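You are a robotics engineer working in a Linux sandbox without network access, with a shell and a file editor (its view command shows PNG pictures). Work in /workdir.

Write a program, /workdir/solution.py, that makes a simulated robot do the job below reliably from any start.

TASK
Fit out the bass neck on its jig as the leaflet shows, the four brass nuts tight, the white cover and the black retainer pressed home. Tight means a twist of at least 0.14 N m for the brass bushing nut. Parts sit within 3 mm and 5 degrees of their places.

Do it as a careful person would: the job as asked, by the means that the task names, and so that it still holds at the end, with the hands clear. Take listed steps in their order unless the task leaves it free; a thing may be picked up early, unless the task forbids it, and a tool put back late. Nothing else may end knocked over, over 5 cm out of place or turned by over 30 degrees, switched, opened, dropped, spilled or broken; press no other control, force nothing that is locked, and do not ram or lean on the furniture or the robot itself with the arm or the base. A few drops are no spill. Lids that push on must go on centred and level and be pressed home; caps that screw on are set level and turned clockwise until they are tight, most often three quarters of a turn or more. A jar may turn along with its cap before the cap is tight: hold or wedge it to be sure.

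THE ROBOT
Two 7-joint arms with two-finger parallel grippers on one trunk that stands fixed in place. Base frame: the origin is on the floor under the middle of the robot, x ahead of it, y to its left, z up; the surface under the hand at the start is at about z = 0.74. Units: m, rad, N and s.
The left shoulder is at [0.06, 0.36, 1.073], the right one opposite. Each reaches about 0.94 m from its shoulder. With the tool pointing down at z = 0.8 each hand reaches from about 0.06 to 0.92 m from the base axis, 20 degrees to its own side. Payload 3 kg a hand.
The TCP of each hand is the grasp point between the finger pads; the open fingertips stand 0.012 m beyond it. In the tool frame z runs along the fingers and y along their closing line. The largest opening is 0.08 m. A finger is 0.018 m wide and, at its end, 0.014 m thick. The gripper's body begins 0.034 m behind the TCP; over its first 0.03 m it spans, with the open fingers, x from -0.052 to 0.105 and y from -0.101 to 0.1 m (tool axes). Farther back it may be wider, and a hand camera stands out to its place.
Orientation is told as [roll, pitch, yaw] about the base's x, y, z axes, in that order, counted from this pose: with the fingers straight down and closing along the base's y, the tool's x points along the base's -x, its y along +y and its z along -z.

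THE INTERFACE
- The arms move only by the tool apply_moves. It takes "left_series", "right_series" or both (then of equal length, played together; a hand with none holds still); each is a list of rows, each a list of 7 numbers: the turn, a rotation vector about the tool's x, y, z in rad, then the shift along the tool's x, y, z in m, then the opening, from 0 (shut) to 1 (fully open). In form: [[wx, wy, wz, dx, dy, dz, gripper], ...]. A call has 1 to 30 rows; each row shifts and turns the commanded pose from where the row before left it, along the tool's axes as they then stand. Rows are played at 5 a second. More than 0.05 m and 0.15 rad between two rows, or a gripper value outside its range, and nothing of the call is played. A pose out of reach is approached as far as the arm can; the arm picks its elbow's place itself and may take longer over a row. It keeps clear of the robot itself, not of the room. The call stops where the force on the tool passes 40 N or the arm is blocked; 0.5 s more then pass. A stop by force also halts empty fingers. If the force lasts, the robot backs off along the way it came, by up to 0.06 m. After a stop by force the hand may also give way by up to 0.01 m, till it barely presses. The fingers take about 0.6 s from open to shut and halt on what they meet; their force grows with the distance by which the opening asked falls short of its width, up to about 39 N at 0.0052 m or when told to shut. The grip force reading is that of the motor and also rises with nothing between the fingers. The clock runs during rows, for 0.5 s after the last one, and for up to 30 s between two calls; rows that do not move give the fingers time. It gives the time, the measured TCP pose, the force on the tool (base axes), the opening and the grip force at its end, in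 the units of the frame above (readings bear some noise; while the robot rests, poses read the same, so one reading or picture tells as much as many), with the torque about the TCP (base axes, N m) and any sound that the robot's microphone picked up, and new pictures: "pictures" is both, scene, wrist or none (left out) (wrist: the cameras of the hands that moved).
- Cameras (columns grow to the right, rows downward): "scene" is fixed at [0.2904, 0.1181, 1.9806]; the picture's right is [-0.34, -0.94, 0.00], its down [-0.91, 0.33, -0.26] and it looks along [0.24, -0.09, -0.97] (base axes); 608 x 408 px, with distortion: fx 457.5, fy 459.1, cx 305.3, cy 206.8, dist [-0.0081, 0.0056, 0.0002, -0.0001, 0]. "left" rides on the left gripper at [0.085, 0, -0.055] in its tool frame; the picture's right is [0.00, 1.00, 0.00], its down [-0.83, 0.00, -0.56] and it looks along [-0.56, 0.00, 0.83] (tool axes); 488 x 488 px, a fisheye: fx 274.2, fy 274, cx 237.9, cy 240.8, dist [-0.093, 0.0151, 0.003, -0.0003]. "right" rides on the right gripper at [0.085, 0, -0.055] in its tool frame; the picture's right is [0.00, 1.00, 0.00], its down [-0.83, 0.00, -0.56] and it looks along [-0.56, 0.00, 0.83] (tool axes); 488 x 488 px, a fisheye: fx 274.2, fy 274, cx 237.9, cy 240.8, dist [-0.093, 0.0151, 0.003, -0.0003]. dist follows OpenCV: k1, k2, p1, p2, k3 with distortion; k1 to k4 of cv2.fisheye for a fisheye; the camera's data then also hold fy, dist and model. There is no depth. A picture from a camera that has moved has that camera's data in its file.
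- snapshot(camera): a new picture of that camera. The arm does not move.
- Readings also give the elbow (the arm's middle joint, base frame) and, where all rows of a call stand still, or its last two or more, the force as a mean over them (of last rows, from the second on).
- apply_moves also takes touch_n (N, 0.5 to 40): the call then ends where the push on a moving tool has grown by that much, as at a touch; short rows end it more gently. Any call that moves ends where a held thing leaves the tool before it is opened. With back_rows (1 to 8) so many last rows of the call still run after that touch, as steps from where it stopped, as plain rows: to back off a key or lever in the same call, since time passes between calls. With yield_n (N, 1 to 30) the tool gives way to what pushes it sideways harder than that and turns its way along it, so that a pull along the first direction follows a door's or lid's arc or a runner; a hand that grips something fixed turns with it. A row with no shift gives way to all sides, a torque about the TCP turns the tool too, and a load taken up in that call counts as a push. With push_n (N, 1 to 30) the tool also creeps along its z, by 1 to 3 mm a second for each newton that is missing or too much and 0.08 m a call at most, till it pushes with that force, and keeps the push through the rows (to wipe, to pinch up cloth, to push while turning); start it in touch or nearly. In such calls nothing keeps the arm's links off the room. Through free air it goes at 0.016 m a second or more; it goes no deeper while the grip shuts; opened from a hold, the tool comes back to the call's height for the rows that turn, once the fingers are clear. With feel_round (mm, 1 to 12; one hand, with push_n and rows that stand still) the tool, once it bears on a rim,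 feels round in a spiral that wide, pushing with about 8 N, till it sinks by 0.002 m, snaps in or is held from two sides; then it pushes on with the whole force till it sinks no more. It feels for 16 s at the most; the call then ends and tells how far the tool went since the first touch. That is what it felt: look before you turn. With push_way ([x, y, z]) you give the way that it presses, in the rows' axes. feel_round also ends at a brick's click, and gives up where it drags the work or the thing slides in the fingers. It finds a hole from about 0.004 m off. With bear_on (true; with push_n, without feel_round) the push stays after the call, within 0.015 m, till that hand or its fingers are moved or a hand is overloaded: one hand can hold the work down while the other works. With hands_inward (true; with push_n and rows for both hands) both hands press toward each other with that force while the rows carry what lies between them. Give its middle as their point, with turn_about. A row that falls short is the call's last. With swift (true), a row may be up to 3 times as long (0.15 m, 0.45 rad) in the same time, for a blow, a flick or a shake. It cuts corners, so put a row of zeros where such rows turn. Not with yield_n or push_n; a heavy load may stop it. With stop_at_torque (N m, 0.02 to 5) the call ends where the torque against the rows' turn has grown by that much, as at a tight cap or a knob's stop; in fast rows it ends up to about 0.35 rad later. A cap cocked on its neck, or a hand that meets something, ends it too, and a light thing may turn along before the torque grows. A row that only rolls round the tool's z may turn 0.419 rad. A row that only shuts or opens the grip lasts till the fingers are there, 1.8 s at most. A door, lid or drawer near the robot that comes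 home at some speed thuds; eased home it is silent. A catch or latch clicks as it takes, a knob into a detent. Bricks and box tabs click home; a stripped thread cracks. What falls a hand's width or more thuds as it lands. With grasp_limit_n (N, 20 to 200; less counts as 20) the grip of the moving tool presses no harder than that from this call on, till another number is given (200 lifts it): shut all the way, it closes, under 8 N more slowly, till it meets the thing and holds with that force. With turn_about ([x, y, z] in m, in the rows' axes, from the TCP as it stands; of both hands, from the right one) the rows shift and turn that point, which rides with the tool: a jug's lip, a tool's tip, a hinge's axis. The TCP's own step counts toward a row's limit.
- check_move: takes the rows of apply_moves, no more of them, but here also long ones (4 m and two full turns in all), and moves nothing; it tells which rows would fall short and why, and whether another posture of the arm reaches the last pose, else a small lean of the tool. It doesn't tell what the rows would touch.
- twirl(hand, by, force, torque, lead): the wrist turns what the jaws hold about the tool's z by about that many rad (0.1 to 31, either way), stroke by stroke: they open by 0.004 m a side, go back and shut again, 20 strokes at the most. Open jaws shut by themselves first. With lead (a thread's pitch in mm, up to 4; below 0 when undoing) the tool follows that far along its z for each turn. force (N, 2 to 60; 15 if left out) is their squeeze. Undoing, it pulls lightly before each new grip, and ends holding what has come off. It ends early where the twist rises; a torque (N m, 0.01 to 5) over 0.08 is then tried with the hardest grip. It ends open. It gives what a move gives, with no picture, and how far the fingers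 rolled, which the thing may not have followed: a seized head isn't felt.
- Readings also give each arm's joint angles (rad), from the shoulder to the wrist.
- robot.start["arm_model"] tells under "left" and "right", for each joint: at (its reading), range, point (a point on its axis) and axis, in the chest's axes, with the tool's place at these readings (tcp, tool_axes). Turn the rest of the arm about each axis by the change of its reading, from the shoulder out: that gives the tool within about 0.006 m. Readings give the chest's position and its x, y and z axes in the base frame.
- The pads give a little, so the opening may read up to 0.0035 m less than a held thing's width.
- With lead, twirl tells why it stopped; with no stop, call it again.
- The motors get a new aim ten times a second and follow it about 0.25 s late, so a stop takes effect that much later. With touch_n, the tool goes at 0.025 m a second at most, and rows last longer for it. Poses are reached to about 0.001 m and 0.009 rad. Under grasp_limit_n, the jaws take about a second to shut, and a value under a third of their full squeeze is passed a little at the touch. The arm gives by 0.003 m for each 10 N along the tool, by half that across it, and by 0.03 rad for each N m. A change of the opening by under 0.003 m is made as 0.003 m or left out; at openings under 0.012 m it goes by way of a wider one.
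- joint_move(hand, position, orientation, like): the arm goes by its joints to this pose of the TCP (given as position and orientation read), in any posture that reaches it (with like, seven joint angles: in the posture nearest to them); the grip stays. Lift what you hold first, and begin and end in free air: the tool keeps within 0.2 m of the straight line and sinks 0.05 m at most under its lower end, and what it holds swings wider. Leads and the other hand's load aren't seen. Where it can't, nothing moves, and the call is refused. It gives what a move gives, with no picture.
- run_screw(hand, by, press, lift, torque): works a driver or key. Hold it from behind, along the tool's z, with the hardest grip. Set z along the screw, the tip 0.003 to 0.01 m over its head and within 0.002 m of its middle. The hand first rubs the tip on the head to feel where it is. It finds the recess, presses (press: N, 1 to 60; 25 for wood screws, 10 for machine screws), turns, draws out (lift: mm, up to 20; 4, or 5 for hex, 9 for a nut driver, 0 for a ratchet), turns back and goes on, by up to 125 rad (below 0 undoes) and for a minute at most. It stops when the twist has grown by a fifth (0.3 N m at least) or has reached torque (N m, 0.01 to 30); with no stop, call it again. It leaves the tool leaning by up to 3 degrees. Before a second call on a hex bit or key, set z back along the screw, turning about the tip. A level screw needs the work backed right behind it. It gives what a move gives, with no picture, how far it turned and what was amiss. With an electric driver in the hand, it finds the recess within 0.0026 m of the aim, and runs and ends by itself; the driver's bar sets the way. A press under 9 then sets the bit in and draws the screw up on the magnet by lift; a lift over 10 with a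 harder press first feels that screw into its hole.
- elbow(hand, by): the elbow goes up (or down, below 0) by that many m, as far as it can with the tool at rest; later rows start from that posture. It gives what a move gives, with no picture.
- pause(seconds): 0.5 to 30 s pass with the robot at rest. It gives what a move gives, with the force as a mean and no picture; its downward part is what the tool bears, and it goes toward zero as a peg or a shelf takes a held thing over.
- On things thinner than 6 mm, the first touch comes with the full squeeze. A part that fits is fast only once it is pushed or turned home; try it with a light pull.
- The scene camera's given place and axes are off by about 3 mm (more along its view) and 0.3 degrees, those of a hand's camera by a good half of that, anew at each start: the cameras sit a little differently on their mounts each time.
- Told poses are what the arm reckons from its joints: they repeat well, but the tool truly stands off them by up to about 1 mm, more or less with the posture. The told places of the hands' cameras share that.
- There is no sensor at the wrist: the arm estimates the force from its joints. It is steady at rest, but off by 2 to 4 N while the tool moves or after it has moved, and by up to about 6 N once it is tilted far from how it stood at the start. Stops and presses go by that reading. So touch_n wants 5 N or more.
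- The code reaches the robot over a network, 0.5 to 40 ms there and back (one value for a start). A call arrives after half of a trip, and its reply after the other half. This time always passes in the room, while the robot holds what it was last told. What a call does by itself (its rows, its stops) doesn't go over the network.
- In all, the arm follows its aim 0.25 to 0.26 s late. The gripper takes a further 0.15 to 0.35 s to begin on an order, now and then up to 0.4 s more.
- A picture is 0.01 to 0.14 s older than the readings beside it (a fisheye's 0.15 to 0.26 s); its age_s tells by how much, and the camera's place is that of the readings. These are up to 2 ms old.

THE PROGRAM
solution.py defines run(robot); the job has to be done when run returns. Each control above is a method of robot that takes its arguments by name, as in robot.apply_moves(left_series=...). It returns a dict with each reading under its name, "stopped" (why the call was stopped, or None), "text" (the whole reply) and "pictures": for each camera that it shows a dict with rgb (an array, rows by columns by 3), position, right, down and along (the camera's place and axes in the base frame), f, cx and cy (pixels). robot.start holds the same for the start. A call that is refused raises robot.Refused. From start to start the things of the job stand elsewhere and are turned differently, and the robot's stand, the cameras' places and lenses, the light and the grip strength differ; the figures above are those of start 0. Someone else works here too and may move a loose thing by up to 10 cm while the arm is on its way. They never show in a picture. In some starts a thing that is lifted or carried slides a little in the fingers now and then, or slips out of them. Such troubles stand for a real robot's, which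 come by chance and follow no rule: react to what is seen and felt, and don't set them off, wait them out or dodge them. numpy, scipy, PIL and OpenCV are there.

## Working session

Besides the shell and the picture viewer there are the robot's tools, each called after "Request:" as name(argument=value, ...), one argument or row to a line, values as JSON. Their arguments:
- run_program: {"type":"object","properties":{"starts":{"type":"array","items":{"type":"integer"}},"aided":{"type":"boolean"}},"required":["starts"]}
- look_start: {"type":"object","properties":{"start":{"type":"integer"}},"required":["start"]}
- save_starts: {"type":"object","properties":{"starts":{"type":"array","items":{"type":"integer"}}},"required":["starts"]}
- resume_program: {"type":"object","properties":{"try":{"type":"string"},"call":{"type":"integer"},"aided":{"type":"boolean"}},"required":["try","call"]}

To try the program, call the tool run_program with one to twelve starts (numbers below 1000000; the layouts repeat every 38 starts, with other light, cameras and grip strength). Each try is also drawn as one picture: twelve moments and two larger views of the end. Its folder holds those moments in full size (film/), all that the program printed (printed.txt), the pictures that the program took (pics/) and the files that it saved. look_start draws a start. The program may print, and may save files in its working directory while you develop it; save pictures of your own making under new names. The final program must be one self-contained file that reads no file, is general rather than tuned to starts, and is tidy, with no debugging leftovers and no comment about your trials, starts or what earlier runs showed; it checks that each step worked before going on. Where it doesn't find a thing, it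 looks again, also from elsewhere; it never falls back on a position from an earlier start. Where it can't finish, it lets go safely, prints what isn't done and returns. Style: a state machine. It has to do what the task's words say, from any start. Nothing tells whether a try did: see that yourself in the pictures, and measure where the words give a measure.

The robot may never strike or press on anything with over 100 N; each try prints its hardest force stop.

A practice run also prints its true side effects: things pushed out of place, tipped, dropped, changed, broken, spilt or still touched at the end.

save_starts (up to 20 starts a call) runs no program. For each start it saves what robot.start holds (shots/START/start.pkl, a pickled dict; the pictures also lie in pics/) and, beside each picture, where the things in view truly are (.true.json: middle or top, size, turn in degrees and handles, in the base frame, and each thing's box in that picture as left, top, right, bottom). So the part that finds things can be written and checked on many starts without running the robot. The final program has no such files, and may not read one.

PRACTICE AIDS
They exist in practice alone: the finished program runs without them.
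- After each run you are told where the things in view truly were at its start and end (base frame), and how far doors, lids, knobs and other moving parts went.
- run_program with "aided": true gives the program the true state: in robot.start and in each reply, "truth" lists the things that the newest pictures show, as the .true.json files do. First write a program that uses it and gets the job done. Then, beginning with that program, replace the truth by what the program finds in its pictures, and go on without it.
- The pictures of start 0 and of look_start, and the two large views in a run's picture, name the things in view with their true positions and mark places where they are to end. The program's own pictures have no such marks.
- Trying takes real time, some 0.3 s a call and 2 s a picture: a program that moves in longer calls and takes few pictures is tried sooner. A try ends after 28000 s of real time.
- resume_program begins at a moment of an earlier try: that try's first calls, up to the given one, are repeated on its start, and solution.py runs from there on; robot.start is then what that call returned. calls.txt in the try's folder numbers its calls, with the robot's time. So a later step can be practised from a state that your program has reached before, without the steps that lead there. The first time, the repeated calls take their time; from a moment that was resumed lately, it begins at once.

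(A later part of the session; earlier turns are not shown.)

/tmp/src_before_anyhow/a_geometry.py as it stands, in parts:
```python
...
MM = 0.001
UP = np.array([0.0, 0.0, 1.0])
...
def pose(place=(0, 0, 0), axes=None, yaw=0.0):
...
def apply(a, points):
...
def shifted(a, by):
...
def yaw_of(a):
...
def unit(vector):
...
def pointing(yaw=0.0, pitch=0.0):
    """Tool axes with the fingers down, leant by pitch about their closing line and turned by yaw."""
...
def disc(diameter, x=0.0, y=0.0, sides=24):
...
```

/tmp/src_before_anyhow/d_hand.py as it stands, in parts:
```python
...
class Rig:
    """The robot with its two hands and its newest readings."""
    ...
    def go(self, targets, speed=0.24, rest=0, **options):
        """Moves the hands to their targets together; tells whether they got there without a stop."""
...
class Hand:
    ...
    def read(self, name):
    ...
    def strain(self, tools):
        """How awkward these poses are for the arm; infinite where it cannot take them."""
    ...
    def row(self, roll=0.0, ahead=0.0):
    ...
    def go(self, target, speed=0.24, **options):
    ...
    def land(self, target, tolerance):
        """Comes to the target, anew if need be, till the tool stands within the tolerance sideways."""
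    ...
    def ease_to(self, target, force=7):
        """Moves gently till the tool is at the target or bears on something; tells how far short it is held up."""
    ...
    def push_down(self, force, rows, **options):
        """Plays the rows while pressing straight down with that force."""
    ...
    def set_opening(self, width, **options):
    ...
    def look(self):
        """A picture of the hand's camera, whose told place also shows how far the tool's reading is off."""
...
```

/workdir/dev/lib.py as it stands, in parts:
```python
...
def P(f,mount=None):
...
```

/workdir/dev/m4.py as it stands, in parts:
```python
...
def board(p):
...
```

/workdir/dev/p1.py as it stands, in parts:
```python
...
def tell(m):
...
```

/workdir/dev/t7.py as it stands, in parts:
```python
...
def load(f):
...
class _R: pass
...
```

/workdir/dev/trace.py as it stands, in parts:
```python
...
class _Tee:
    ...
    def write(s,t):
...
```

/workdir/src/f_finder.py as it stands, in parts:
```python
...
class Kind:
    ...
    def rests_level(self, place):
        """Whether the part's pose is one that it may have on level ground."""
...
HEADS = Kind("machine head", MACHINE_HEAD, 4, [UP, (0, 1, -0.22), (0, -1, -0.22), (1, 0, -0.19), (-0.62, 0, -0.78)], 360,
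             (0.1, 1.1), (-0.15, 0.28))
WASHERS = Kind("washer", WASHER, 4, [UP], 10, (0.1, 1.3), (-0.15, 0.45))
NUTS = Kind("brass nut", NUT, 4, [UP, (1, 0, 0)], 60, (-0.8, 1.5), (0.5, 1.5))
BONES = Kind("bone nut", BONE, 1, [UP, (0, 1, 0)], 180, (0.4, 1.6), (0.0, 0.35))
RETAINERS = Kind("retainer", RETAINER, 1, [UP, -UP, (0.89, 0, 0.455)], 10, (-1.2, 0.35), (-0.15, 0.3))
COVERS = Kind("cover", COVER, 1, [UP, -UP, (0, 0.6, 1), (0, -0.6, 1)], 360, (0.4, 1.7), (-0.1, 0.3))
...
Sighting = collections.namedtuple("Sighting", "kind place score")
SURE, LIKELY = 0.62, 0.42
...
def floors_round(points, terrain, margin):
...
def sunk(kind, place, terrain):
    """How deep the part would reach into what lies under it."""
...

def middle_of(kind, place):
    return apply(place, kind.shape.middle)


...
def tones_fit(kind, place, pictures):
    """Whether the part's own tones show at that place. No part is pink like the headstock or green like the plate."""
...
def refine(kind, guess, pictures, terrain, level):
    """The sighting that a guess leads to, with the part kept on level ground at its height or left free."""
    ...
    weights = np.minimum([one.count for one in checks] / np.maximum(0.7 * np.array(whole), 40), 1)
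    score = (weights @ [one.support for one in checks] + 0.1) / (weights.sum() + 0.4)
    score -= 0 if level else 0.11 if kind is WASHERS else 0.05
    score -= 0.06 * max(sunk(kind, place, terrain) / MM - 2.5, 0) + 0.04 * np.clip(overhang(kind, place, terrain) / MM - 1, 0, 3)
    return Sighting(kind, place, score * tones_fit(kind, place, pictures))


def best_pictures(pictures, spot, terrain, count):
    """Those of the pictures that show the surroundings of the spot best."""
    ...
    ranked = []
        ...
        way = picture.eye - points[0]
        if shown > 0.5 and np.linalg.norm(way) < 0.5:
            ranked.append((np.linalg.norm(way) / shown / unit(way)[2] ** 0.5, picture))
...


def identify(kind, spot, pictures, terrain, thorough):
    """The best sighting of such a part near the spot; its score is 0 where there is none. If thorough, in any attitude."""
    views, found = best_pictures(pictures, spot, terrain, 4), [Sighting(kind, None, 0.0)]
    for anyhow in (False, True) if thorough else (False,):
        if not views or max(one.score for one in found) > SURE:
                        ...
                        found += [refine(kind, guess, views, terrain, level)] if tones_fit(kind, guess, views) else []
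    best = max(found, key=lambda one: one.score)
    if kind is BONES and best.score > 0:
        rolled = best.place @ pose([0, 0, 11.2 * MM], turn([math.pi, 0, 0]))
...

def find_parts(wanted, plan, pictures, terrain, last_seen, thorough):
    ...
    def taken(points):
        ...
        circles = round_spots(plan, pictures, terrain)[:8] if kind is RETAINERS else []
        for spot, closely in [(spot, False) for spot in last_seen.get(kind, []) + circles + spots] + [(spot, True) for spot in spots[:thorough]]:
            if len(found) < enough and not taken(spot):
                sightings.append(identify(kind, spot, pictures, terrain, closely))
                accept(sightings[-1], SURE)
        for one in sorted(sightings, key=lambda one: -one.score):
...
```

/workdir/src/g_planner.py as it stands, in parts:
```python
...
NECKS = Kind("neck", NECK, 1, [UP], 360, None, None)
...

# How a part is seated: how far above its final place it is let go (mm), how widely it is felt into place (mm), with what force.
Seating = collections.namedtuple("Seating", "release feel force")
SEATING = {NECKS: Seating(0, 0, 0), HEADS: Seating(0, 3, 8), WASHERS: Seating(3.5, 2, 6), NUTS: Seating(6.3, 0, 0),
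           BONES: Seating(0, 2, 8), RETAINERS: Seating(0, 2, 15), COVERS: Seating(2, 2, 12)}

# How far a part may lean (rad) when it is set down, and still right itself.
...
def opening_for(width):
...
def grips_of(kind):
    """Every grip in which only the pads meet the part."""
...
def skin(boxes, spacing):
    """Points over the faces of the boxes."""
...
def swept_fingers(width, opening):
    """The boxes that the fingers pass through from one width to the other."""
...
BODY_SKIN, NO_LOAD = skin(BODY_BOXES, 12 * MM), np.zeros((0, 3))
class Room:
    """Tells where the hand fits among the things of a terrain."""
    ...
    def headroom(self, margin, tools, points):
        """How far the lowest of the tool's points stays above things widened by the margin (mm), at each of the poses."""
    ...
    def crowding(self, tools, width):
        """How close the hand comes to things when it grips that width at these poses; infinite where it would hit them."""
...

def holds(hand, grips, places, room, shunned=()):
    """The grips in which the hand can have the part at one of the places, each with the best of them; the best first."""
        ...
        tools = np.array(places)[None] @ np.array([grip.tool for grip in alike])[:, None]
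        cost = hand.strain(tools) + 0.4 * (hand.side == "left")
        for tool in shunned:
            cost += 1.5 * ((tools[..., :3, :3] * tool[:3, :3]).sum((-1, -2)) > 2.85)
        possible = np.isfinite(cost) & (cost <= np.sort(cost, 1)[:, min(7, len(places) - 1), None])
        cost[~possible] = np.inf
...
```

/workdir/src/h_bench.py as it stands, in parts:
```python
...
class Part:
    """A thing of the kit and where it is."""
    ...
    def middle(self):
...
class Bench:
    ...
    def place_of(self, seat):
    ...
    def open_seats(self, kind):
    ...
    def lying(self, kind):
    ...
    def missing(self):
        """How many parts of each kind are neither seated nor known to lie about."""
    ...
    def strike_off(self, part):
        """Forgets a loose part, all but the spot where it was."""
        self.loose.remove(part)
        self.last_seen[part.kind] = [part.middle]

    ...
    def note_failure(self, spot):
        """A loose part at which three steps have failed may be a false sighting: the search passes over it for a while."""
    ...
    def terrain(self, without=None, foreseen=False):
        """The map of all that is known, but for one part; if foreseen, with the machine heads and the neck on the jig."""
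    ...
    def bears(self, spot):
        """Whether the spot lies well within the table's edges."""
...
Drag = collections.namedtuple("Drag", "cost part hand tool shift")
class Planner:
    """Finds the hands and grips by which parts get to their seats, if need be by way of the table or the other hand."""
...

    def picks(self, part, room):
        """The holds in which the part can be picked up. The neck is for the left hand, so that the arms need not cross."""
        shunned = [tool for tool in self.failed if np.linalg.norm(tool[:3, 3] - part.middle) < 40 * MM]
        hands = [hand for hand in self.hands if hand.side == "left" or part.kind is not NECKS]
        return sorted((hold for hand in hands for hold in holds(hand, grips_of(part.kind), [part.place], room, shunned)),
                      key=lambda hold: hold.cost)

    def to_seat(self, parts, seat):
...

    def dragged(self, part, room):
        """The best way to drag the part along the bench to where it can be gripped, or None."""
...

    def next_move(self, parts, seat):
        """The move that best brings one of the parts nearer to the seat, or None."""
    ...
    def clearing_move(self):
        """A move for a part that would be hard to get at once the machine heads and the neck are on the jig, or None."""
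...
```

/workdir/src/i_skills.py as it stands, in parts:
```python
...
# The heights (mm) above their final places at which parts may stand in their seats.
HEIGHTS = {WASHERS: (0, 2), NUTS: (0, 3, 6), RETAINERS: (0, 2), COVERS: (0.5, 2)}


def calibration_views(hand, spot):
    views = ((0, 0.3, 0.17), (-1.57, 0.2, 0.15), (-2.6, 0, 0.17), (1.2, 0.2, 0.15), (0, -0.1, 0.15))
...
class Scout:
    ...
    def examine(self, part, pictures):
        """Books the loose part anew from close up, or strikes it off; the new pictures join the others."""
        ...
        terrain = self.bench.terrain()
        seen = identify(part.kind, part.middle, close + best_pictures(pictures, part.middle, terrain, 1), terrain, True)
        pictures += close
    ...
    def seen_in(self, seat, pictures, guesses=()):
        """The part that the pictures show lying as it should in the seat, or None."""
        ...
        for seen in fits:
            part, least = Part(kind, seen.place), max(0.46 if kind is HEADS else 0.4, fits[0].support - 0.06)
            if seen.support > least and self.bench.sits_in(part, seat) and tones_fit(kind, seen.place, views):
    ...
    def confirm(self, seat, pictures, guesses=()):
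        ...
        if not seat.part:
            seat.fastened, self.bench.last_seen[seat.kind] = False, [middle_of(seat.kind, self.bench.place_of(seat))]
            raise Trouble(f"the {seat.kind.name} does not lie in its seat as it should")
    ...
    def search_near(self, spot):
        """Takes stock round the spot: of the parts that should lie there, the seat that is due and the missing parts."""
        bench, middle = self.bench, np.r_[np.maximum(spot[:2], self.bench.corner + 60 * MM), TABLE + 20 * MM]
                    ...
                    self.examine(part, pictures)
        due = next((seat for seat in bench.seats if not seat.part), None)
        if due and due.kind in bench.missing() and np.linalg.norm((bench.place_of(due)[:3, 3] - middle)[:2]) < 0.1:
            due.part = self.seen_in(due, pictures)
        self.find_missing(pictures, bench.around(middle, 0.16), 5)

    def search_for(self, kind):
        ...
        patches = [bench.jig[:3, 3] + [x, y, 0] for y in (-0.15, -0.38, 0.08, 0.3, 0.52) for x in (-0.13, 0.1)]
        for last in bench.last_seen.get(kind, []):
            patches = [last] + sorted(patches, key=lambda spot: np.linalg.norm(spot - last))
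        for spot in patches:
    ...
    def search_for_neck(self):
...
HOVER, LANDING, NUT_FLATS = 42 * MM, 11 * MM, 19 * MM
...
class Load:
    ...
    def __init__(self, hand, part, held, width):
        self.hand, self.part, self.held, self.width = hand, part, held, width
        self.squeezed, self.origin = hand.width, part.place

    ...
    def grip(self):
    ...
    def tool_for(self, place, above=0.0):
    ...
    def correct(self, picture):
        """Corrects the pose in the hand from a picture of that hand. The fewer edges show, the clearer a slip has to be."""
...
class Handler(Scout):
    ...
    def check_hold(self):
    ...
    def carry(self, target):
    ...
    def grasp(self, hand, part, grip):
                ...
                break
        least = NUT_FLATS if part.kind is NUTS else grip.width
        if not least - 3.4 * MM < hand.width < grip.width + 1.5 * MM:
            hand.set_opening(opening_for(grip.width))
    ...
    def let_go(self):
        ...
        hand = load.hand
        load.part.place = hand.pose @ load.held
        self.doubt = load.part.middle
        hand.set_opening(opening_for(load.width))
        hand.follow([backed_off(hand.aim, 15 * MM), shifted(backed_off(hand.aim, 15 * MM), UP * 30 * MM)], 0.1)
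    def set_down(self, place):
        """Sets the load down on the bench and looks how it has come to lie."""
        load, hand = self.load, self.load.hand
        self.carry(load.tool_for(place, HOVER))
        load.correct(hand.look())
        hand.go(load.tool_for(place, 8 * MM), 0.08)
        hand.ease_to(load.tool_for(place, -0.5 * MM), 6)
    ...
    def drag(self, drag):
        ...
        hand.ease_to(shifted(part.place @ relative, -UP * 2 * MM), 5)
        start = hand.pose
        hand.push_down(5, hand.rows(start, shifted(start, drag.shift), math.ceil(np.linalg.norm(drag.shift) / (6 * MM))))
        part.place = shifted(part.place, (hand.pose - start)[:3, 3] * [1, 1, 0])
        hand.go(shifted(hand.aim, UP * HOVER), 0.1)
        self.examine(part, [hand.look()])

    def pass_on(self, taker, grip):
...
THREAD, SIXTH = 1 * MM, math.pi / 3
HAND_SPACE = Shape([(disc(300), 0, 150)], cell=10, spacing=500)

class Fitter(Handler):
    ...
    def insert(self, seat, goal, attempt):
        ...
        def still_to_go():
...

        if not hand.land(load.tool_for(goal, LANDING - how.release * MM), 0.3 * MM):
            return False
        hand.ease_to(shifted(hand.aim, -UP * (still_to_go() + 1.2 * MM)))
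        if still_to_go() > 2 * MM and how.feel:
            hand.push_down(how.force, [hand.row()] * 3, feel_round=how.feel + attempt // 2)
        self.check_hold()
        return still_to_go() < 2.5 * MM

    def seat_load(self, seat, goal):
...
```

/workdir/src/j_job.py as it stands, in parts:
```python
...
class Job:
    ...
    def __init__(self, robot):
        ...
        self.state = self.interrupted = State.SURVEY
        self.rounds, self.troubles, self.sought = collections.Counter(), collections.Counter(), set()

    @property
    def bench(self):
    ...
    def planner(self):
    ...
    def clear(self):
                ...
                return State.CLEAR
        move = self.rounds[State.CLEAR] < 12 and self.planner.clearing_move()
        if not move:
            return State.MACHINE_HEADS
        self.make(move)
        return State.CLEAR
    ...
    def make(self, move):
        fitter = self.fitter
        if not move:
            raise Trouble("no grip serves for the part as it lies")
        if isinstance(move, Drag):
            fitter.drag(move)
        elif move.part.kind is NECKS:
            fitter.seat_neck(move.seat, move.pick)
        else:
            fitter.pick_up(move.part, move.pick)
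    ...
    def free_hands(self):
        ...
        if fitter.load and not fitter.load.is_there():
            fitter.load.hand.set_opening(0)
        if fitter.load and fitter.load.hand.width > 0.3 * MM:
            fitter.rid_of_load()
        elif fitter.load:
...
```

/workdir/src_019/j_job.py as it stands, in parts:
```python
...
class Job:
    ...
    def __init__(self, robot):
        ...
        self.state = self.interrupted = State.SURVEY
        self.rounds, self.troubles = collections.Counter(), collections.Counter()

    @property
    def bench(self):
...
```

```bash
cd /workdir && cp -r src /tmp/src_023 && python3 - <<'E'
def sub(f,a,b):
    s=open(f).read(); assert s.count(a)==1,(f,a,s.count(a)); open(f,'w').write(s.replace(a,b))
F,G,H,I,J='src/f_finder.py','src/g_planner.py','src/h_bench.py','src/i_skills.py','src/j_job.py'
# --- finder
sub(F,'''        if shown > 0.5 and np.linalg.norm(way) < 0.5:''','''        if shown > 0.5 and np.linalg.norm(way) < 0.5 and way[2] > 0:''')
sub(F,'''def middle_of(kind, place):''','''def could_stay(kind, place, terrain):
    """Whether the part is about in an attitude that it may have on level ground, or else has something to lean on."""
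    points = apply(place, kind.shape.points)
    resting = np.abs(np.arccos(np.abs(kind.rests[:, 2])) - math.acos(min(abs(place[2, 2]), 1))).min() < 0.25
    return resting or floors_round(points, terrain, 3 * MM).max() > points[:, 2].min() + 2.5 * MM


def middle_of(kind, place):''')
sub(F,'''    score = (weights @ [one.support''','''    if kind is WASHERS:
        weights *= [min(2 * abs(unit(picture.eye - place[:3, 3]) @ place[:3, 2]), 1) for picture in pictures]
    score = (weights @ [one.support''')
sub(F,'''score * tones_fit(kind, place, pictures))''','''score * (could_stay(kind, place, terrain) and tones_fit(kind, place, pictures)))''')
sub(F,'''def identify(kind, spot, pictures, terrain, thorough):
    """The best sighting of such a part near the spot; its score is 0 where there is none. If thorough, in any attitude."""
    views, found = best_pictures(pictures, spot, terrain, 4), [Sighting(kind, None, 0.0)]
''','''def identify(kind, spot, pictures, terrain, thorough, former=None):
    """The best sighting of such a part near the spot; its score is 0 where there is none.

    If thorough, it is looked for in any attitude. former is a pose that it may still have.
    """
    views, found = best_pictures(pictures, spot, terrain, 4), [Sighting(kind, None, 0.0)]
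''')
sub(F,'''    best = max(found, key=lambda one: one.score)
''','''    if views and former is not None and max(one.score for one in found) < SURE:
        found.append(refine(kind, former, views, terrain, kind.rests_level(former)))
    best = max(found, key=lambda one: one.score)
''')
sub(F,'''        for spot, closely in [(spot, False) for spot in last_seen.get(kind, []) + circles + spots] + [(spot, True) for spot in spots[:thorough]]:
            if len(found) < enough and not taken(spot):
                sightings.append(identify(kind, spot, pictures, terrain, closely))
''','''        looks = [(middle_of(kind, last_seen[kind]), False, last_seen[kind])] if kind in last_seen else []
        looks += [(spot, False, None) for spot in circles + spots] + [(spot, True, None) for spot in spots[:thorough]]
        for spot, closely, former in looks:
            if len(found) < enough and (former is not None or not taken(spot)):
                sightings.append(identify(kind, spot, pictures, terrain, closely, former))
''')
sub(H,'''        """Forgets a loose part, all but the spot where it was."""
        self.loose.remove(part)
        self.last_seen[part.kind] = [part.middle]''','''        """Forgets a loose part, all but the place where it was."""
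        self.loose.remove(part)
        self.last_seen[part.kind] = part.place''')
sub(I,'''            seat.fastened, self.bench.last_seen[seat.kind] = False, [middle_of(seat.kind, self.bench.place_of(seat))]''',
'''            seat.fastened, self.bench.last_seen[seat.kind] = False, self.bench.place_of(seat)''')
sub(I,'''        for last in bench.last_seen.get(kind, []):
''','''        if kind in bench.last_seen:
            last = middle_of(kind, bench.last_seen[kind])
''')
sub(I,'''        seen = identify(part.kind, part.middle, close + best_pictures(pictures, part.middle, terrain, 1), terrain, True)''',
'''        views = close + best_pictures(pictures, part.middle, terrain, 1)
        seen = identify(part.kind, part.middle, views, terrain, True, part.place)''')
# --- seats
sub(I,'''COVERS: (0.5, 2)}
''','''COVERS: (0.5, 2)}
# The share of its edges that has to show for a part to count as seated.
PROOF = {HEADS: 0.46, WASHERS: 0.4, NUTS: 0.5, BONES: 0.6, RETAINERS: 0.4, COVERS: 0.55}
''')
sub(I,'''max(0.46 if kind is HEADS else 0.4, fits[0].support - 0.06)''','''max(PROOF[kind], fits[0].support - 0.06)''')
sub(I,'''        due = next((seat for seat in bench.seats if not seat.part), None)
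        if due and due.kind in bench.missing() and np.linalg.norm((bench.place_of(due)[:3, 3] - middle)[:2]) < 0.1:
            due.part = self.seen_in(due, pictures)
''','''        due = next((seat.kind for seat in bench.seats if not seat.part), None)
        for seat in bench.open_seats(due):
            if due in bench.missing() and np.linalg.norm((bench.place_of(seat)[:3, 3] - middle)[:2]) < 0.1:
                seat.part = self.seen_in(seat, pictures)
''')
sub(I,'''the seat that is due and the missing parts''','''the seats that are due and the missing parts''')
sub(I,'''        load, hand = self.load, self.load.hand
        for attempt in range(4):
''','''        load, hand, self.doubt = self.load, self.load.hand, goal[:3, 3]
        for attempt in range(4):
''')
sub(J,'''        fitter = self.fitter
        self.free_hands()
        if self.interrupted is State.NECK:
            fitter.search_for_neck()
        elif fitter.doubt is not None:
            fitter.search_near(fitter.doubt)
            self.bench.note_failure(fitter.doubt)
''','''        fitter = self.fitter
        self.free_hands()
        if self.interrupted is State.NECK:
            fitter.search_for_neck()
        elif fitter.doubt is not None:
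            fitter.search_near(fitter.doubt)
            self.bench.note_failure(fitter.doubt)
''')
sub(I,'''        load.part.place = hand.pose @ load.held
        self.doubt = load.part.middle
        hand.set_opening(opening_for(load.width))''','''        load.part.place = hand.pose @ load.held
        hand.set_opening(opening_for(load.width))''')
sub(I,'''        load, hand = self.load, self.load.hand
        self.carry(load.tool_for(place, HOVER))
        load.correct(hand.look())
        hand.go(load.tool_for(place, 8 * MM), 0.08)''','''        load, hand, self.doubt = self.load, self.load.hand, place[:3, 3]
        self.carry(load.tool_for(place, HOVER))
        load.correct(hand.look())
        hand.go(load.tool_for(place, 8 * MM), 0.08)''')
sub(J,'''            fitter.load.hand.set_opening(0)
''','''            fitter.load.hand.set_opening(0)
            fitter.load.squeezed = fitter.load.hand.width
''')
# --- grasp
sub(I,'''        self.squeezed, self.origin = hand.width, part.place''','''        self.squeezed, self.origin = min(hand.width, width), part.place''')
sub(I,'''        least = NUT_FLATS if part.kind is NUTS else grip.width
        if not least - 3.4 * MM < hand.width < grip.width + 1.5 * MM:''','''        least = NUT_FLATS if part.kind is NUTS else grip.width
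        if not least - 3.4 * MM < hand.width < grip.width + (1.5 if grip.fitting else 4) * MM:''')
# --- insert
sub(I,'''        if not hand.land(load.tool_for(goal, LANDING - how.release * MM), 0.3 * MM):
            return False
        hand.ease_to(shifted(hand.aim, -UP * (still_to_go() + 1.2 * MM)))
        if still_to_go() > 2 * MM and how.feel:
            hand.push_down(how.force, [hand.row()] * 3, feel_round=how.feel + attempt // 2)
        self.check_hold()
        return still_to_go() < 2.5 * MM
''','''        for aside in PROBES[:how.probes]:
            if not hand.land(load.tool_for(shifted(goal, aside), LANDING - how.release * MM), 0.3 * MM):
                return False
            hand.ease_to(shifted(hand.aim, -UP * (still_to_go() + 1.2 * MM)))
            if still_to_go() < 2.5 * MM:
                break
        if still_to_go() > 2 * MM and how.feel:
            hand.push_down(how.force, [hand.row()] * 3, feel_round=how.feel + attempt // 2)
        self.check_hold()
        return -3 * MM < still_to_go() < 2.5 * MM
''')
sub(I,'''HAND_SPACE = Shape''','''PROBES = np.c_[np.vstack([(0, 0), disc(1.5, sides=6), disc(2.8, sides=10)]), np.zeros(17)] * MM
HAND_SPACE = Shape''')
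sub(G,'''# How a part is seated: how far above its final place it is let go (mm), how widely it is felt into place (mm), with what force.
Seating = collections.namedtuple("Seating", "release feel force")
SEATING = {NECKS: Seating(0, 0, 0), HEADS: Seating(0, 3, 8), WASHERS: Seating(3.5, 2, 6), NUTS: Seating(6.3, 0, 0),
           BONES: Seating(0, 2, 8), RETAINERS: Seating(0, 2, 15), COVERS: Seating(2, 2, 12)}
''','''# How a part is seated: how far above its final place it is let go (mm), at how many spots it is tried straight down,
# how widely it is then felt into place (mm), and with what force.
Seating = collections.namedtuple("Seating", "release probes feel force")
SEATING = {NECKS: Seating(0, 1, 0, 0), HEADS: Seating(0, 1, 3, 8), WASHERS: Seating(3.5, 1, 2, 6), NUTS: Seating(6.3, 3, 0, 0),
           BONES: Seating(0, 1, 2, 8), RETAINERS: Seating(0, 17, 0, 0), COVERS: Seating(2, 1, 2, 12)}
''')
# --- drags
sub(G,'''def holds(hand, grips, places, room, shunned=()):''','''def distrust(tools, shunned):
    """A cost for each of the poses that is turned much like one of those that are shunned."""
    return sum(1.5 * ((tools[..., :3, :3] * tool[:3, :3]).sum((-1, -2)) > 2.85) for tool in shunned)


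def holds(hand, grips, places, room, shunned=()):''')
sub(G,'''        cost = hand.strain(tools) + 0.4 * (hand.side == "left")
        for tool in shunned:
            cost += 1.5 * ((tools[..., :3, :3] * tool[:3, :3]).sum((-1, -2)) > 2.85)
''','''        cost = hand.strain(tools) + 0.4 * (hand.side == "left") + distrust(tools, shunned)
''')
sub(H,'''    def picks(self, part, room):
        """The holds in which the part can be picked up. The neck is for the left hand, so that the arms need not cross."""
        shunned = [tool for tool in self.failed if np.linalg.norm(tool[:3, 3] - part.middle) < 40 * MM]
        hands = [hand for hand in self.hands if hand.side == "left" or part.kind is not NECKS]
        return sorted((hold for hand in hands for hold in holds(hand, grips_of(part.kind), [part.place], room, shunned)),
                      key=lambda hold: hold.cost)
''','''    def shunned(self, part):
        return [tool for tool in self.failed if np.linalg.norm(tool[:3, 3] - part.middle) < 40 * MM]

    def picks(self, part, room):
        """The holds in which the part can be picked up. The neck is for the left hand, so that the arms need not cross."""
        hands = [hand for hand in self.hands if hand.side == "left" or part.kind is not NECKS]
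        found = [hold for hand in hands for hold in holds(hand, grips_of(part.kind), [part.place], room, self.shunned(part))]
        return sorted(found, key=lambda hold: hold.cost)
''')
s=open(H).read(); a=s.index('    def dragged('); b=s.index('    def next_move(')
open(H,'w').write(s[:a]+'''    def presses(self, part, room):
        """The poses at which the shut fingers can press on the part, and their costs. Level fingertips hold it best."""
        top = np.r_[part.middle[:2], apply(part.place, part.kind.shape.points)[:, 2].max()]
        choices = np.array(list(itertools.product(np.radians(range(0, 360, 15)), np.arange(-4, 5) * 0.22, (0, -6, 6))))
        tools = np.array([pose(top, pointing(yaw, pitch)) @ pose(np.array([9 * np.sign(pitch) + side, 0, -12]) * MM)
                          for yaw, pitch, side in choices])
        costs = (choices[:, 1] != 0) + 0.05 * np.abs(choices[:, 2]) + distrust(tools, self.shunned(part))
        possible = np.isfinite(room.crowding(tools, 0))
        return tools[possible], costs[possible]

    def dragged(self, part, room):
        """The best way to drag the part along the bench to where it can be gripped, or None. Narrow parts go lengthwise."""
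        (tools, tolls), drags = self.presses(part, room), []
        sunk_now = max(sunk(part.kind, part.place, room.terrain), 0)
        for angle in yaw_of(self.bench.jig) + np.radians(range(0, 360, 15)) if len(tools) else ():
            way = np.array([math.cos(angle), math.sin(angle), 0])
            costs, tipping = np.zeros((2, len(tools))), abs(way @ part.place[:3, 1]) * (part.kind in (COVERS, BONES))
            for step in range(21):
                shift = step * 8 * MM * way
                place, moved = shifted(part.place, shift), pose(shift) @ tools
                costs = np.maximum(costs, [hand.strain(moved) + tolls for hand in self.hands])
                open_to = np.isfinite(costs).any(0)
                costs[:, open_to] += np.where(np.isfinite(room.crowding(moved[open_to], 0)), 0, np.inf)
                blocked = sunk(part.kind, place, room.terrain) > sunk_now + MM or not self.bench.bears(part.middle + shift)
                if blocked or np.isinf(costs.min()):
                    break
                picks = self.picks(Part(part.kind, place), room) if step in (3, 6, 10, 15, 20) else []
                if picks:
                    hand, tool = np.unravel_index(costs.argmin(), costs.shape)
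                    cost = costs.min() + picks[0].cost + tipping + 0.06 * step
                    drags.append(Drag(cost, part, self.hands[hand], tools[tool], shift))
                    if picks[0].cost < 1:
                        break
        return min(drags, key=lambda drag: drag.cost, default=None)

'''+s[b:])
sub(I,'''        start = hand.pose
        hand.push_down(5, hand.rows(start, shifted(start, drag.shift), math.ceil(np.linalg.norm(drag.shift) / (6 * MM))))
        part.place = shifted(part.place, (hand.pose - start)[:3, 3] * [1, 1, 0])
        hand.go(shifted(hand.aim, UP * HOVER), 0.1)
        self.examine(part, [hand.look()])
''','''        start, before = hand.pose, part.middle
        rows = hand.rows(start, shifted(start, drag.shift), math.ceil(np.linalg.norm(drag.shift) / (6 * MM)))
        hand.push_down(6, [hand.row()] * 3 + rows)
        part.place = shifted(part.place, (hand.pose - start)[:3, 3] * [1, 1, 0])
        hand.go(shifted(hand.aim, UP * HOVER), 0.1)
        self.examine(part, [hand.look()])
        if any(np.linalg.norm(one.middle - before) < 8 * MM for one in self.bench.lying(part.kind)):
            self.failed.append(start)
''')
sub(J,'''        move = self.rounds[State.CLEAR] < 12 and self.planner.clearing_move()
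        if not move:
            return State.MACHINE_HEADS
''','''        move = self.clearing_moves < 10 and self.planner.clearing_move()
        if not move:
            return State.MACHINE_HEADS
        self.clearing_moves += 1
''')
sub(J,'''        self.rounds, self.troubles, self.sought = collections.Counter(), collections.Counter(), set()
''','''        self.rounds, self.troubles = collections.Counter(), collections.Counter()
        self.sought, self.clearing_moves = set(), 0
''')
E
grep -n "def disc" -A6 src/a_geometry.py; grep -n "def pointing" -A5 src/a_geometry.py; grep -n "def finger_boxes" -B12 -A8 src/c_camera.py; grep -n last_seen src/*.py dev/t7.py; python3 dev/names.py | grep -v "unused local" | grep -v foreign
```

```text
98:def disc(diameter, x=0.0, y=0.0, sides=24):
99-    angles = (np.arange(sides) + 0.5) * 2 * math.pi / sides
100-    return np.c_[np.cos(angles), np.sin(angles)] * diameter / 2 + [x, y]
101-
102-
103-def mirrored(half):
104-    """A counter-clockwise outline from its half with y > 0, given with falling x."""
87:def pointing(yaw=0.0, pitch=0.0):
88-    """Tool axes with the fingers down, leant by pitch about their closing line and turned by yaw."""
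89-    return turn(UP * yaw) @ turn([0, pitch, 0]) @ FINGERS_DOWN
90-
91-
92-# ---------------------------------------------------------------- shapes (drawn in mm, kept in m)
1-
2-
3-# ---------------------------------------------------------------- pictures
4-
5-CAMERA_SEAT = pose([0.085, 0, -0.055], np.c_[[0, 1, 0], unit(np.array([-0.125, 0, -0.085])), unit(np.array([-0.085, 0, 0.125]))])
6-
7-
8:def finger_boxes(width):
9-    """The pads and the upper fingers as (low, high) corners in the tool's frame."""
10-    half = width / 2 / MM
11-    one = np.array([((-9, half, -8), (9, half + 14, 12)), ((-10, half + 5, -16), (10, half + 20, -8)),
12-                    ((-10.5, half + 8, -34), (10.5, half + 27, -16))])
13-    return np.vstack([one, np.sort(one * [1, -1, 1], 1)]) * MM
14-
15-
16-# The palm, the box on its back, the camera and the wrist.
src/f_finder.py:276:def find_parts(wanted, plan, pictures, terrain, last_seen, thorough):
src/f_finder.py:296:        looks = [(middle_of(kind, last_seen[kind]), False, last_seen[kind])] if kind in last_seen else []
src/h_bench.py:44:        self.loose, self.last_seen, self.failures, self.passed_over = [], {}, [], []
src/h_bench.py:90:        self.last_seen[part.kind] = part.place
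src/i_skills.py:125:            found = find_parts(self.bench.missing(), plan, pictures, terrain, self.bench.last_seen, thorough)
src/i_skills.py:157:            seat.fastened, self.bench.last_seen[seat.kind] = False, self.bench.place_of(seat)
src/i_skills.py:210:        if kind in bench.last_seen:
src/i_skills.py:211:            last = middle_of(kind, bench.last_seen[kind])
unused globals ['run']
unused defs ['run']
long lines 17
```

```bash
cd /workdir/dev && cat t7.py; ls ../runs/023_start20/state*.pkl ../runs/023_start1/state*.pkl | xargs -n1 basename | tr '\n' ' ' | sed 's/state_//g; s/.pkl//g'; cat > p3.py <<'E'
from r1 import *
from p1 import FakeRobot, tell
import time
def st(run,n):
    f=glob.glob(f'/workdir/runs/{run}/state_{n:04d}_*.pkl')[0]
    class U(pickle.Unpickler):
        def persistent_load(s,p): return _R() if p[0]=='robot' else State[p[1]] if p[0]=='state' else globals()[p[1]]
    return U(open(f,'rb')).load()[1]
from r1 import _R
if __name__=='__main__':
  for a in sys.argv[1:]:
    run,n,k=a.split(':'); j=st(run,int(n)); K=globals()[k]; b=j.bench; P=Planner(Rig(FakeRobot).hands,b); t0=time.time()
    for p in b.lying(K):
        m=P.dragged(p,Room(b.terrain(p))); print(a,(p.middle*1e3).round(),len(P.presses(p,Room(b.terrain(p)))[0]),m and tell(m),f'{time.time()-t0:.0f}s')
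E
```

```text
"""finder on the pictures taken after troubles"""
from r1 import *
import time
KEY={'machine head':'ma','washer':'he','brass nut':'br','bone nut':'bo','retainer':'ro','cover':'tr'}
def load(f):
    class U(pickle.Unpickler):
        def persistent_load(s,p): return _R() if p[0]=='robot' else State[p[1]] if p[0]=='state' else globals()[p[1]]
    return U(open(f,'rb')).load()
class _R: pass
def cases(runs):
    for run in runs:
        pics=sorted(int(os.path.basename(f)[1:5]) for f in glob.glob(f'/workdir/runs/{run}/p0*.pkl')+glob.glob(f'/workdir/runs/{run}/p1*.pkl'))
        seen=0
        for f in sorted(glob.glob(f'/workdir/runs/{run}/state_*_RECOVER.pkl')):
            n,job=load(f); fitter=job.fitter; bench=fitter.bench
            if fitter.load and fitter.load.hand.width>.01: continue
            if run=='022_start33' and n>300: continue
            if fitter.load:
                l=fitter.load; l.part.place=l.hand.pose@l.held; fitter.doubt=l.part.middle; bench.strike_off(l.part)
            yield run,n,fitter,[pic(run,k) for k in [k for k in pics if k>n][:3]]
def verdict(kind,place,truth):
    m=middle_of(kind,place); T=[t for t in truth if t['name'][:2]==KEY[kind.name]]
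    if not T: return 'PHANTOM'
    t=min(T,key=lambda t:np.linalg.norm(m-t['centre'])); d=np.linalg.norm(m-t['centre'])*1e3; a=math.degrees(tilt_of(place))
    e=abs(a-t['tilt']) if kind in (HEADS,RETAINERS,COVERS) else min(abs(a-t['tilt']),abs(180-a-t['tilt']))
    return 'PHANTOM' if d>12 else ('' if d<3.5 and e<8 else 'BAD ')+f"d{d:.1f} tilt {a:.0f}/{t['tilt']}"
if __name__=='__main__':
    for run,n,fitter,V in cases(sys.argv[1].split(',')):
        if len(sys.argv)>2 and str(n) not in sys.argv[2].split(','): continue
        bench=fitter.bench; t0=time.process_time(); truth=[t for v in V for t in v.truth]
        fitter.look_at=lambda *a:V; fitter.examine=lambda *a:None
        before=list(bench.loose); board=bench.board; scores={}
        import lib; _fp=lib.find_parts
        def fp(*a,**k):
            r=_fp(*a,**k); scores.update({id(x.place):x.score for x in r}); return r
        lib.find_parts=fp
        fitter.search_near(fitter.doubt); lib.find_parts=_fp
        out=[f"{p.kind.name[:4]} {scores.get(id(p.place),0):.2f} {verdict(p.kind,p.place,truth)}" for p in bench.loose if p not in before]
        out+=[f"KEPT {p.kind.name[:4]} {v}" for p in bench.loose if p in before and np.abs(p.middle-fitter.doubt)[:2].max()<.15 and (v:=verdict(p.kind,p.place,truth))[0] in 'PB']
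        print(run[4:],n,f'{time.process_time()-t0:.0f}s',out,'missing',{k.name[:4]:c for k,c in bench.missing().items()},'board',(step_between(board,bench.board)[[0,1,5]]*[1e3,1e3,57.3]).round(1).tolist(),flush=True)
0073_CLEAR 0094_MACHINE_HEADS 0104_RECOVER 0117_MACHINE_HEADS 0127_RECOVER 0148_MACHINE_HEADS 0215_NECK 0246_WASHERS 0256_RECOVER 0271_WASHERS 0281_RECOVER 0300_WASHERS 0352_RECOVER 0370_WASHERS 0371_RECOVER 0389_WASHERS 0390_RECOVER 0408_WASHERS 0449_RECOVER 0467_WASHERS 0492_RECOVER 0510_WASHERS 0524_NUTS 0534_RECOVER 0553_NUTS 0564_RECOVER 0586_NUTS 0600_NUTS 0601_NUTS 0615_NUTS 0616_NUTS 0634_NUTS 0635_NUTS 0653_NUTS 0668_NUTS 0669_NUTS 0676_BONE_NUT 0686_RECOVER 0707_BONE_NUT 0737_RETAINER 0748_RECOVER 0767_RETAINER 0812_RECOVER 0830_RETAINER 0862_RECOVER 0056_CLEAR 0079_RECOVER 0088_CLEAR 0097_RECOVER 0110_CLEAR 0120_RECOVER 0133_CLEAR 0214_RECOVER 0223_CLEAR 0233_RECOVER 0250_CLEAR 0251_MACHINE_HEADS 0347_RECOVER 0359_MACHINE_HEADS 0381_NECK 0412_WASHERS 0422_RECOVER 0437_WASHERS 0446_RECOVER 0469_WASHERS 0555_NUTS 0565_RECOVER 0580_NUTS 0594_NUTS 0595_NUTS 0614_NUTS 0615_NUTS 0631_NUTS 0632_NUTS 0646_NUTS 0647_NUTS 0654_BONE_NUT 0664_RECOVER 0685_BONE_NUT 0702_RETAINER 0751_COVER 0752_RECOVER 0770_COVER 0771_RECOVER 0789_COVER 0790_RECOVER 0808_COVER 0907_RECOVER 0925_COVER 0926_RECOVER 0944_COVER 0945_RECOVER 0963_COVER 1097_CAP 
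```

```bash
cd /workdir/dev && sed -i 's/fitter=job.fitter; bench=fitter.bench$/fitter=job.fitter; bench=fitter.bench; bench.last_seen={k:v for k,v in bench.last_seen.items() if not isinstance(v,list)}/' t7.py && (python3 p3.py 023_start20:56:COVERS 023_start20:79:COVERS 023_start20:751:COVERS & python3 p3.py 023_start1:352:WASHERS; wait)
```

```text
023_start1:352:WASHERS [682. -23. 741.] 0 None 0s
023_start20:56:COVERS [738. -31. 745.] 47 DRAG cover right 1.0 lean 0 by [ 17. -17.   0.] 1s
023_start20:79:COVERS [740. -32. 745.] 153 DRAG cover right 0.8 lean 0 by [ 17. -17.   0.] 2s
023_start20:751:COVERS [740. -32. 745.] 0 None 0s
```

```bash
cd /workdir/dev && sed -n 16,22p ../src/c_camera.py; cat > p4.py <<'E'
from p3 import *
for run,n,K in (('023_start1',352,WASHERS),('023_start20',751,COVERS)):
    j=st(run,n); b=j.bench; p=b.lying(K)[0]; room=Room(b.terrain(p))
    top = np.r_[p.middle[:2], apply(p.place, K.shape.points)[:, 2].max()]
    ch = np.array(list(itertools.product(np.radians(range(0, 360, 15)), np.arange(-5, 6) * 0.22, (0, -6, 6))))
    tools = np.array([pose(top, pointing(yaw, pitch)) @ pose(np.array([9 * np.sign(pitch) + side, 0, -12]) * MM) for yaw, pitch, side in ch])
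    f=room.headroom(1,tools,skin(swept_fingers(0,.006),.004)); bo=room.headroom(4,tools,BODY_SKIN)
    m=np.minimum(f+.0002,bo-.003)
    for i in np.argsort(-m)[:5]: print(np.degrees(ch[i,:2]).round(),ch[i,2],(f[i]*1e3).round(1),(bo[i]*1e3).round(1))
    print(b.jig[:3,3],b.board[:3,3],top)
E
python3 p4.py
```

```text
# The palm, the box on its back, the camera and the wrist.
BODY_BOXES = np.array([((-19, -102, -105), (19, 102, -34)), ((-52, -17, -81), (-19, 17, -45)),
                       ((72, -14, -85), (107, 14, -50)), ((-48, -48, -210), (48, 48, -100))]) * MM


class Picture:
    """A picture of a hand's camera, with the camera's and the tool's place when it was taken."""
[270.  25.] -6.0 -1.1 16.2
[285.  25.] -6.0 -1.1 12.7
[ 90. -25.] 6.0 -1.1 5.3
[270.  38.] -6.0 -2.2 8.5
[255.  38.] -6.0 -2.2 8.5
[0.66506035 0.07171089 0.7755    ] [ 0.68007355 -0.15585204  0.74799998] [ 0.68197938 -0.02312299  0.74147692]
[240.  13.] 6.0 -9.1 -10.0
[255.  13.] 6.0 -9.1 -15.1
[ 75. -13.] -6.0 -9.1 -15.1
[225.  13.] 6.0 -13.0 -16.3
[225. -50.] -6.0 -21.4 -17.0
[ 0.66379491 -0.07534465  0.7755    ] [ 0.67920559 -0.30442726  0.74799996] [ 0.74027592 -0.0317902   0.75438481]
```

```bash
cd /workdir && python3 - <<'E'
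def sub(f,a,b):
    s=open(f).read(); assert s.count(a)==1,(f,a,s.count(a)); open(f,'w').write(s.replace(a,b))
sub('src/h_bench.py','''        tools = np.array([pose(top, pointing(yaw, pitch)) @ pose(np.array([9 * np.sign(pitch) + side, 0, -12]) * MM)
                          for yaw, pitch, side in choices])
''','''        tools = np.array([pose(top, yaw=yaw) @ pose([side * MM, 0, 0], pointing(0, pitch)) @ pose([9 * MM * np.sign(pitch), 0, -12 * MM])
                          for yaw, pitch, side in choices])
''')
E
cd dev; (python3 p3.py 023_start20:56:COVERS 023_start20:79:COVERS 023_start20:751:COVERS & python3 p3.py 023_start1:352:WASHERS; wait); cat > t7.sh <<'E'
(python3 t7.py 022_start33,022_start18,021_start24,023_start3,023_start20 > /tmp/a.txt 2>&1 &  python3 t7.py 022_start15,022_start31,023_start1,023_start25 > /tmp/b.txt 2>&1; wait; cat /tmp/a.txt /tmp/b.txt | sed "s/board \[0.0, 0.0, 0.0\]//; s/missing {}//; s/start//; s/tilt //g; s/'//g" | cut -c1-200)
E
timeout 560 bash t7.sh
```

```text
023_start1:352:WASHERS [682. -23. 741.] 5 None 1s
023_start20:56:COVERS [738. -31. 745.] 49 DRAG cover right 1.0 lean 0 by [ 17. -17.   0.] 1s
023_start20:79:COVERS [740. -32. 745.] 151 DRAG cover right 0.8 lean 0 by [ 17. -17.   0.] 2s
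023_start20:751:COVERS [740. -32. 745.] 0 None 0s
33 62 2s [bras 0.68 d1.0 0/0]  
33 80 5s [bras 0.57 d0.9 0/0]  
33 103 19s [mach 0.52 d0.9 109/108]  
33 121 13s [mach 0.56 d1.0 0/0, mach 0.52 d1.1 108/108]  
33 174 20s [mach 0.52 d0.5 13/13, mach 0.48 d0.9 109/108]  
33 289 15s [mach 0.50 d1.7 107/108]  
18 91 23s [mach 0.55 d1.1 0/0]  
18 128 23s [mach 0.55 d1.2 0/0]  
18 229 2s [wash 0.68 d0.9 0/0]  
18 253 1s []  
18 329 6s [bras 0.62 d1.0 1/175]  
18 357 8s [bras 0.57 d0.3 0/0]  
18 465 1s [bone 0.63 d0.9 0/0]  
18 530 7s [reta 0.47 d0.9 63/63]  
18 653 17s [cove 0.61 d1.4 180/180]  
18 678 0s []  
24 91 20s [mach 0.60 d0.8 0/0]  
24 127 13s [mach 0.55 d1.0 105/106]  
24 180 15s [] missing {mach: 1} 
24 211 15s [] missing {mach: 1} 
24 371 14s [mach 0.49 d0.6 102/103]  
3 91 5s [cove 0.68 d0.3 180/180]  
3 103 5s [cove 0.67 d1.1 180/180]  
3 142 21s [mach 0.52 d0.8 19/19]  
3 185 18s [mach 0.49 d0.6 5/4]  
3 300 1s []  
3 325 3s [wash 0.65 d1.5 0/180] missing {wash: 1} 
3 410 1s [bras 0.68 d0.9 0/0]  
3 435 8s [] missing {bras: 1} 
3 894 1s [bone 0.65 d1.3 90/90]  
3 920 7s [reta 0.47 d1.2 63/63]  
3 940 1s []  
3 1004 0s []  
20 79 3s [bras 0.67 d1.6 0/0]  
20 97 20s [mach 0.60 d1.9 0/0]  
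20 120 17s [mach 0.49 d3.1 106/106] missing {wash: 1} 
20 214 6s [] missing {wash: 1} 
20 233 8s [reta 0.59 d1.7 180/180] missing {wash: 1} 
20 347 20s [mach 0.54 d2.8 15/14] missing {wash: 1} 
20 422 4s [wash 0.74 d2.4 0/180] missing {wash: 1} 
20 446 6s [wash 0.55 d2.5 0/0, wash 0.54 d2.0 0/0]  
20 565 1s [bras 0.69 d1.5 0/0]  board [-1.4, -1.9, -0.2]
20 664 1s [bone 0.76 d2.5 0/0]  
20 752 1s []  
20 771 1s []  
20 790 1s []  
20 907 2s [cove 0.72 d3.0 31/31]  
20 926 1s []  
20 945 1s []  
15 65 27s [mach 0.55 d0.6 102/103, wash 0.56 d1.0 20/23]  board [-0.1, -1.8, 0.8]
15 91 24s [mach 0.61 d0.8 0/0, wash 0.63 d0.4 0/0]  board [0.1, -3.8, 0.8]
15 274 4s [cove 0.71 d1.7 26/31, wash 0.65 d0.9 0/0, wash 0.66 d0.9 26/25, wash 0.63 d0.9 26/27] missing {wash: 1} board [3.5, 16.0, 15.9]
15 310 18s [cove 0.74 d1.3 31/31, wash 0.68 d0.7 0/0, wash 0.73 d0.6 0/0] missing {wash: 1} board [3.5, 16.0, 16.0]
15 334 6s [cove 0.76 d1.5 31/31, wash 0.74 d0.7 0/0, wash 0.69 d1.0 25/25, wash 0.66 d1.0 0/0] missing {wash: 1} board [3.4, 16.2, 16.0]
15 371 5s [cove 0.75 d1.6 31/31, wash 0.65 d0.9 0/0, wash 0.68 d0.8 27/25, wash 0.74 d1.0 0/0] missing {wash: 1} board [3.7, 15.9, 15.9]
15 400 5s [wash 0.73 d1.4 0/0, wash 0.45 PHANTOM] missing {wash: 1} board [3.7, 16.1, 15.9]
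15 502 5s [cove 0.73 d1.2 31/31, wash 0.65 d1.0 0/0, wash 0.47 d2.0 96/90] missing {wash: 1} board [-7.9, 13.8, 13.0]
15 563 5s [cove 0.77 d1.4 31/31, wash 0.66 d1.2 0/0] missing {wash: 2} board [-7.7, 13.9, 13.0]
15 644 3s [bras 0.74 d1.1 0/0]  board [-7.1, 13.7, 13.0]
15 668 3s [bras 0.74 d0.6 0/180]  board [-7.0, 13.7, 13.0]
15 774 3s [cove 0.78 d1.4 31/31, bone 0.69 d0.7 90/90]  board [-7.5, 13.8, 13.0]
15 1052 5s [reta 0.59 d1.2 180/180]  board [-6.3, 13.9, 12.9]
15 1186 4s [cove 0.69 d0.6 0/0]  board [6.4, 5.5, 12.7]
15 1216 1s [cove 0.70 d1.3 180/180]  
31 66 15s [mach 0.50 d1.1 8/8] missing {mach: 1} 
31 135 15s [mach 0.57 d0.9 0/0, wash 0.48 BAD d3.5 0/30]  
31 199 17s [mach 0.50 d0.5 101/101, wash 0.51 d1.6 21/20] missing {bras: 1} 
31 303 11s [mach 0.44 d0.8 100/101]  
31 422 1s [wash 0.72 d0.6 0/0]  
31 446 5s [wash 0.61 d1.4 0/5]  
31 545 1s [bras 0.69 d0.5 0/0]  
31 569 1s [bras 0.69 d0.7 0/0]  
31 672 1s [bone 0.72 d0.8 0/0]  
31 721 6s [reta 0.57 d0.9 180/180]  
31 789 2s [cove 0.70 d0.4 180/180]  
1 104 20s [mach 0.58 d1.6 0/0, cove 0.66 d0.9 180/180]  
1 127 20s [mach 0.50 d1.4 4/4, wash 0.56 d0.7 24/24, wash 0.43 d1.0 24/25]  
1 256 4s [] missing {wash: 1} 
1 281 4s [wash 0.75 d1.2 0/180, wash 0.53 d1.6 180/0]  
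1 352 1s []  
1 371 1s []  
1 390 1s []  
1 449 4s [] missing {wash: 1} 
1 492 4s [wash 0.42 PHANTOM]  
1 534 5s [bras 0.61 d1.3 0/0]  
1 564 6s [bras 0.62 d1.5 90/90]  
1 686 2s [bone 0.70 d1.2 180/180]  
1 748 7s [reta 0.53 d0.7 180/180]  
1 812 7s [reta 0.52 d1.6 63/63]  
1 862 0s [] missing {reta: 1} 
25 79 9s [bras 0.57 d2.0 90/90]  
25 103 21s [mach 0.56 d2.2 0/0]  
25 142 19s [mach 0.47 d2.7 143/142]  
25 196 17s [] missing {mach: 1} 
25 289 17s [] missing {mach: 1} 
25 336 16s [] missing {mach: 1} 
25 427 16s [] missing {mach: 1} 
25 524 15s [] missing {mach: 1} 
```

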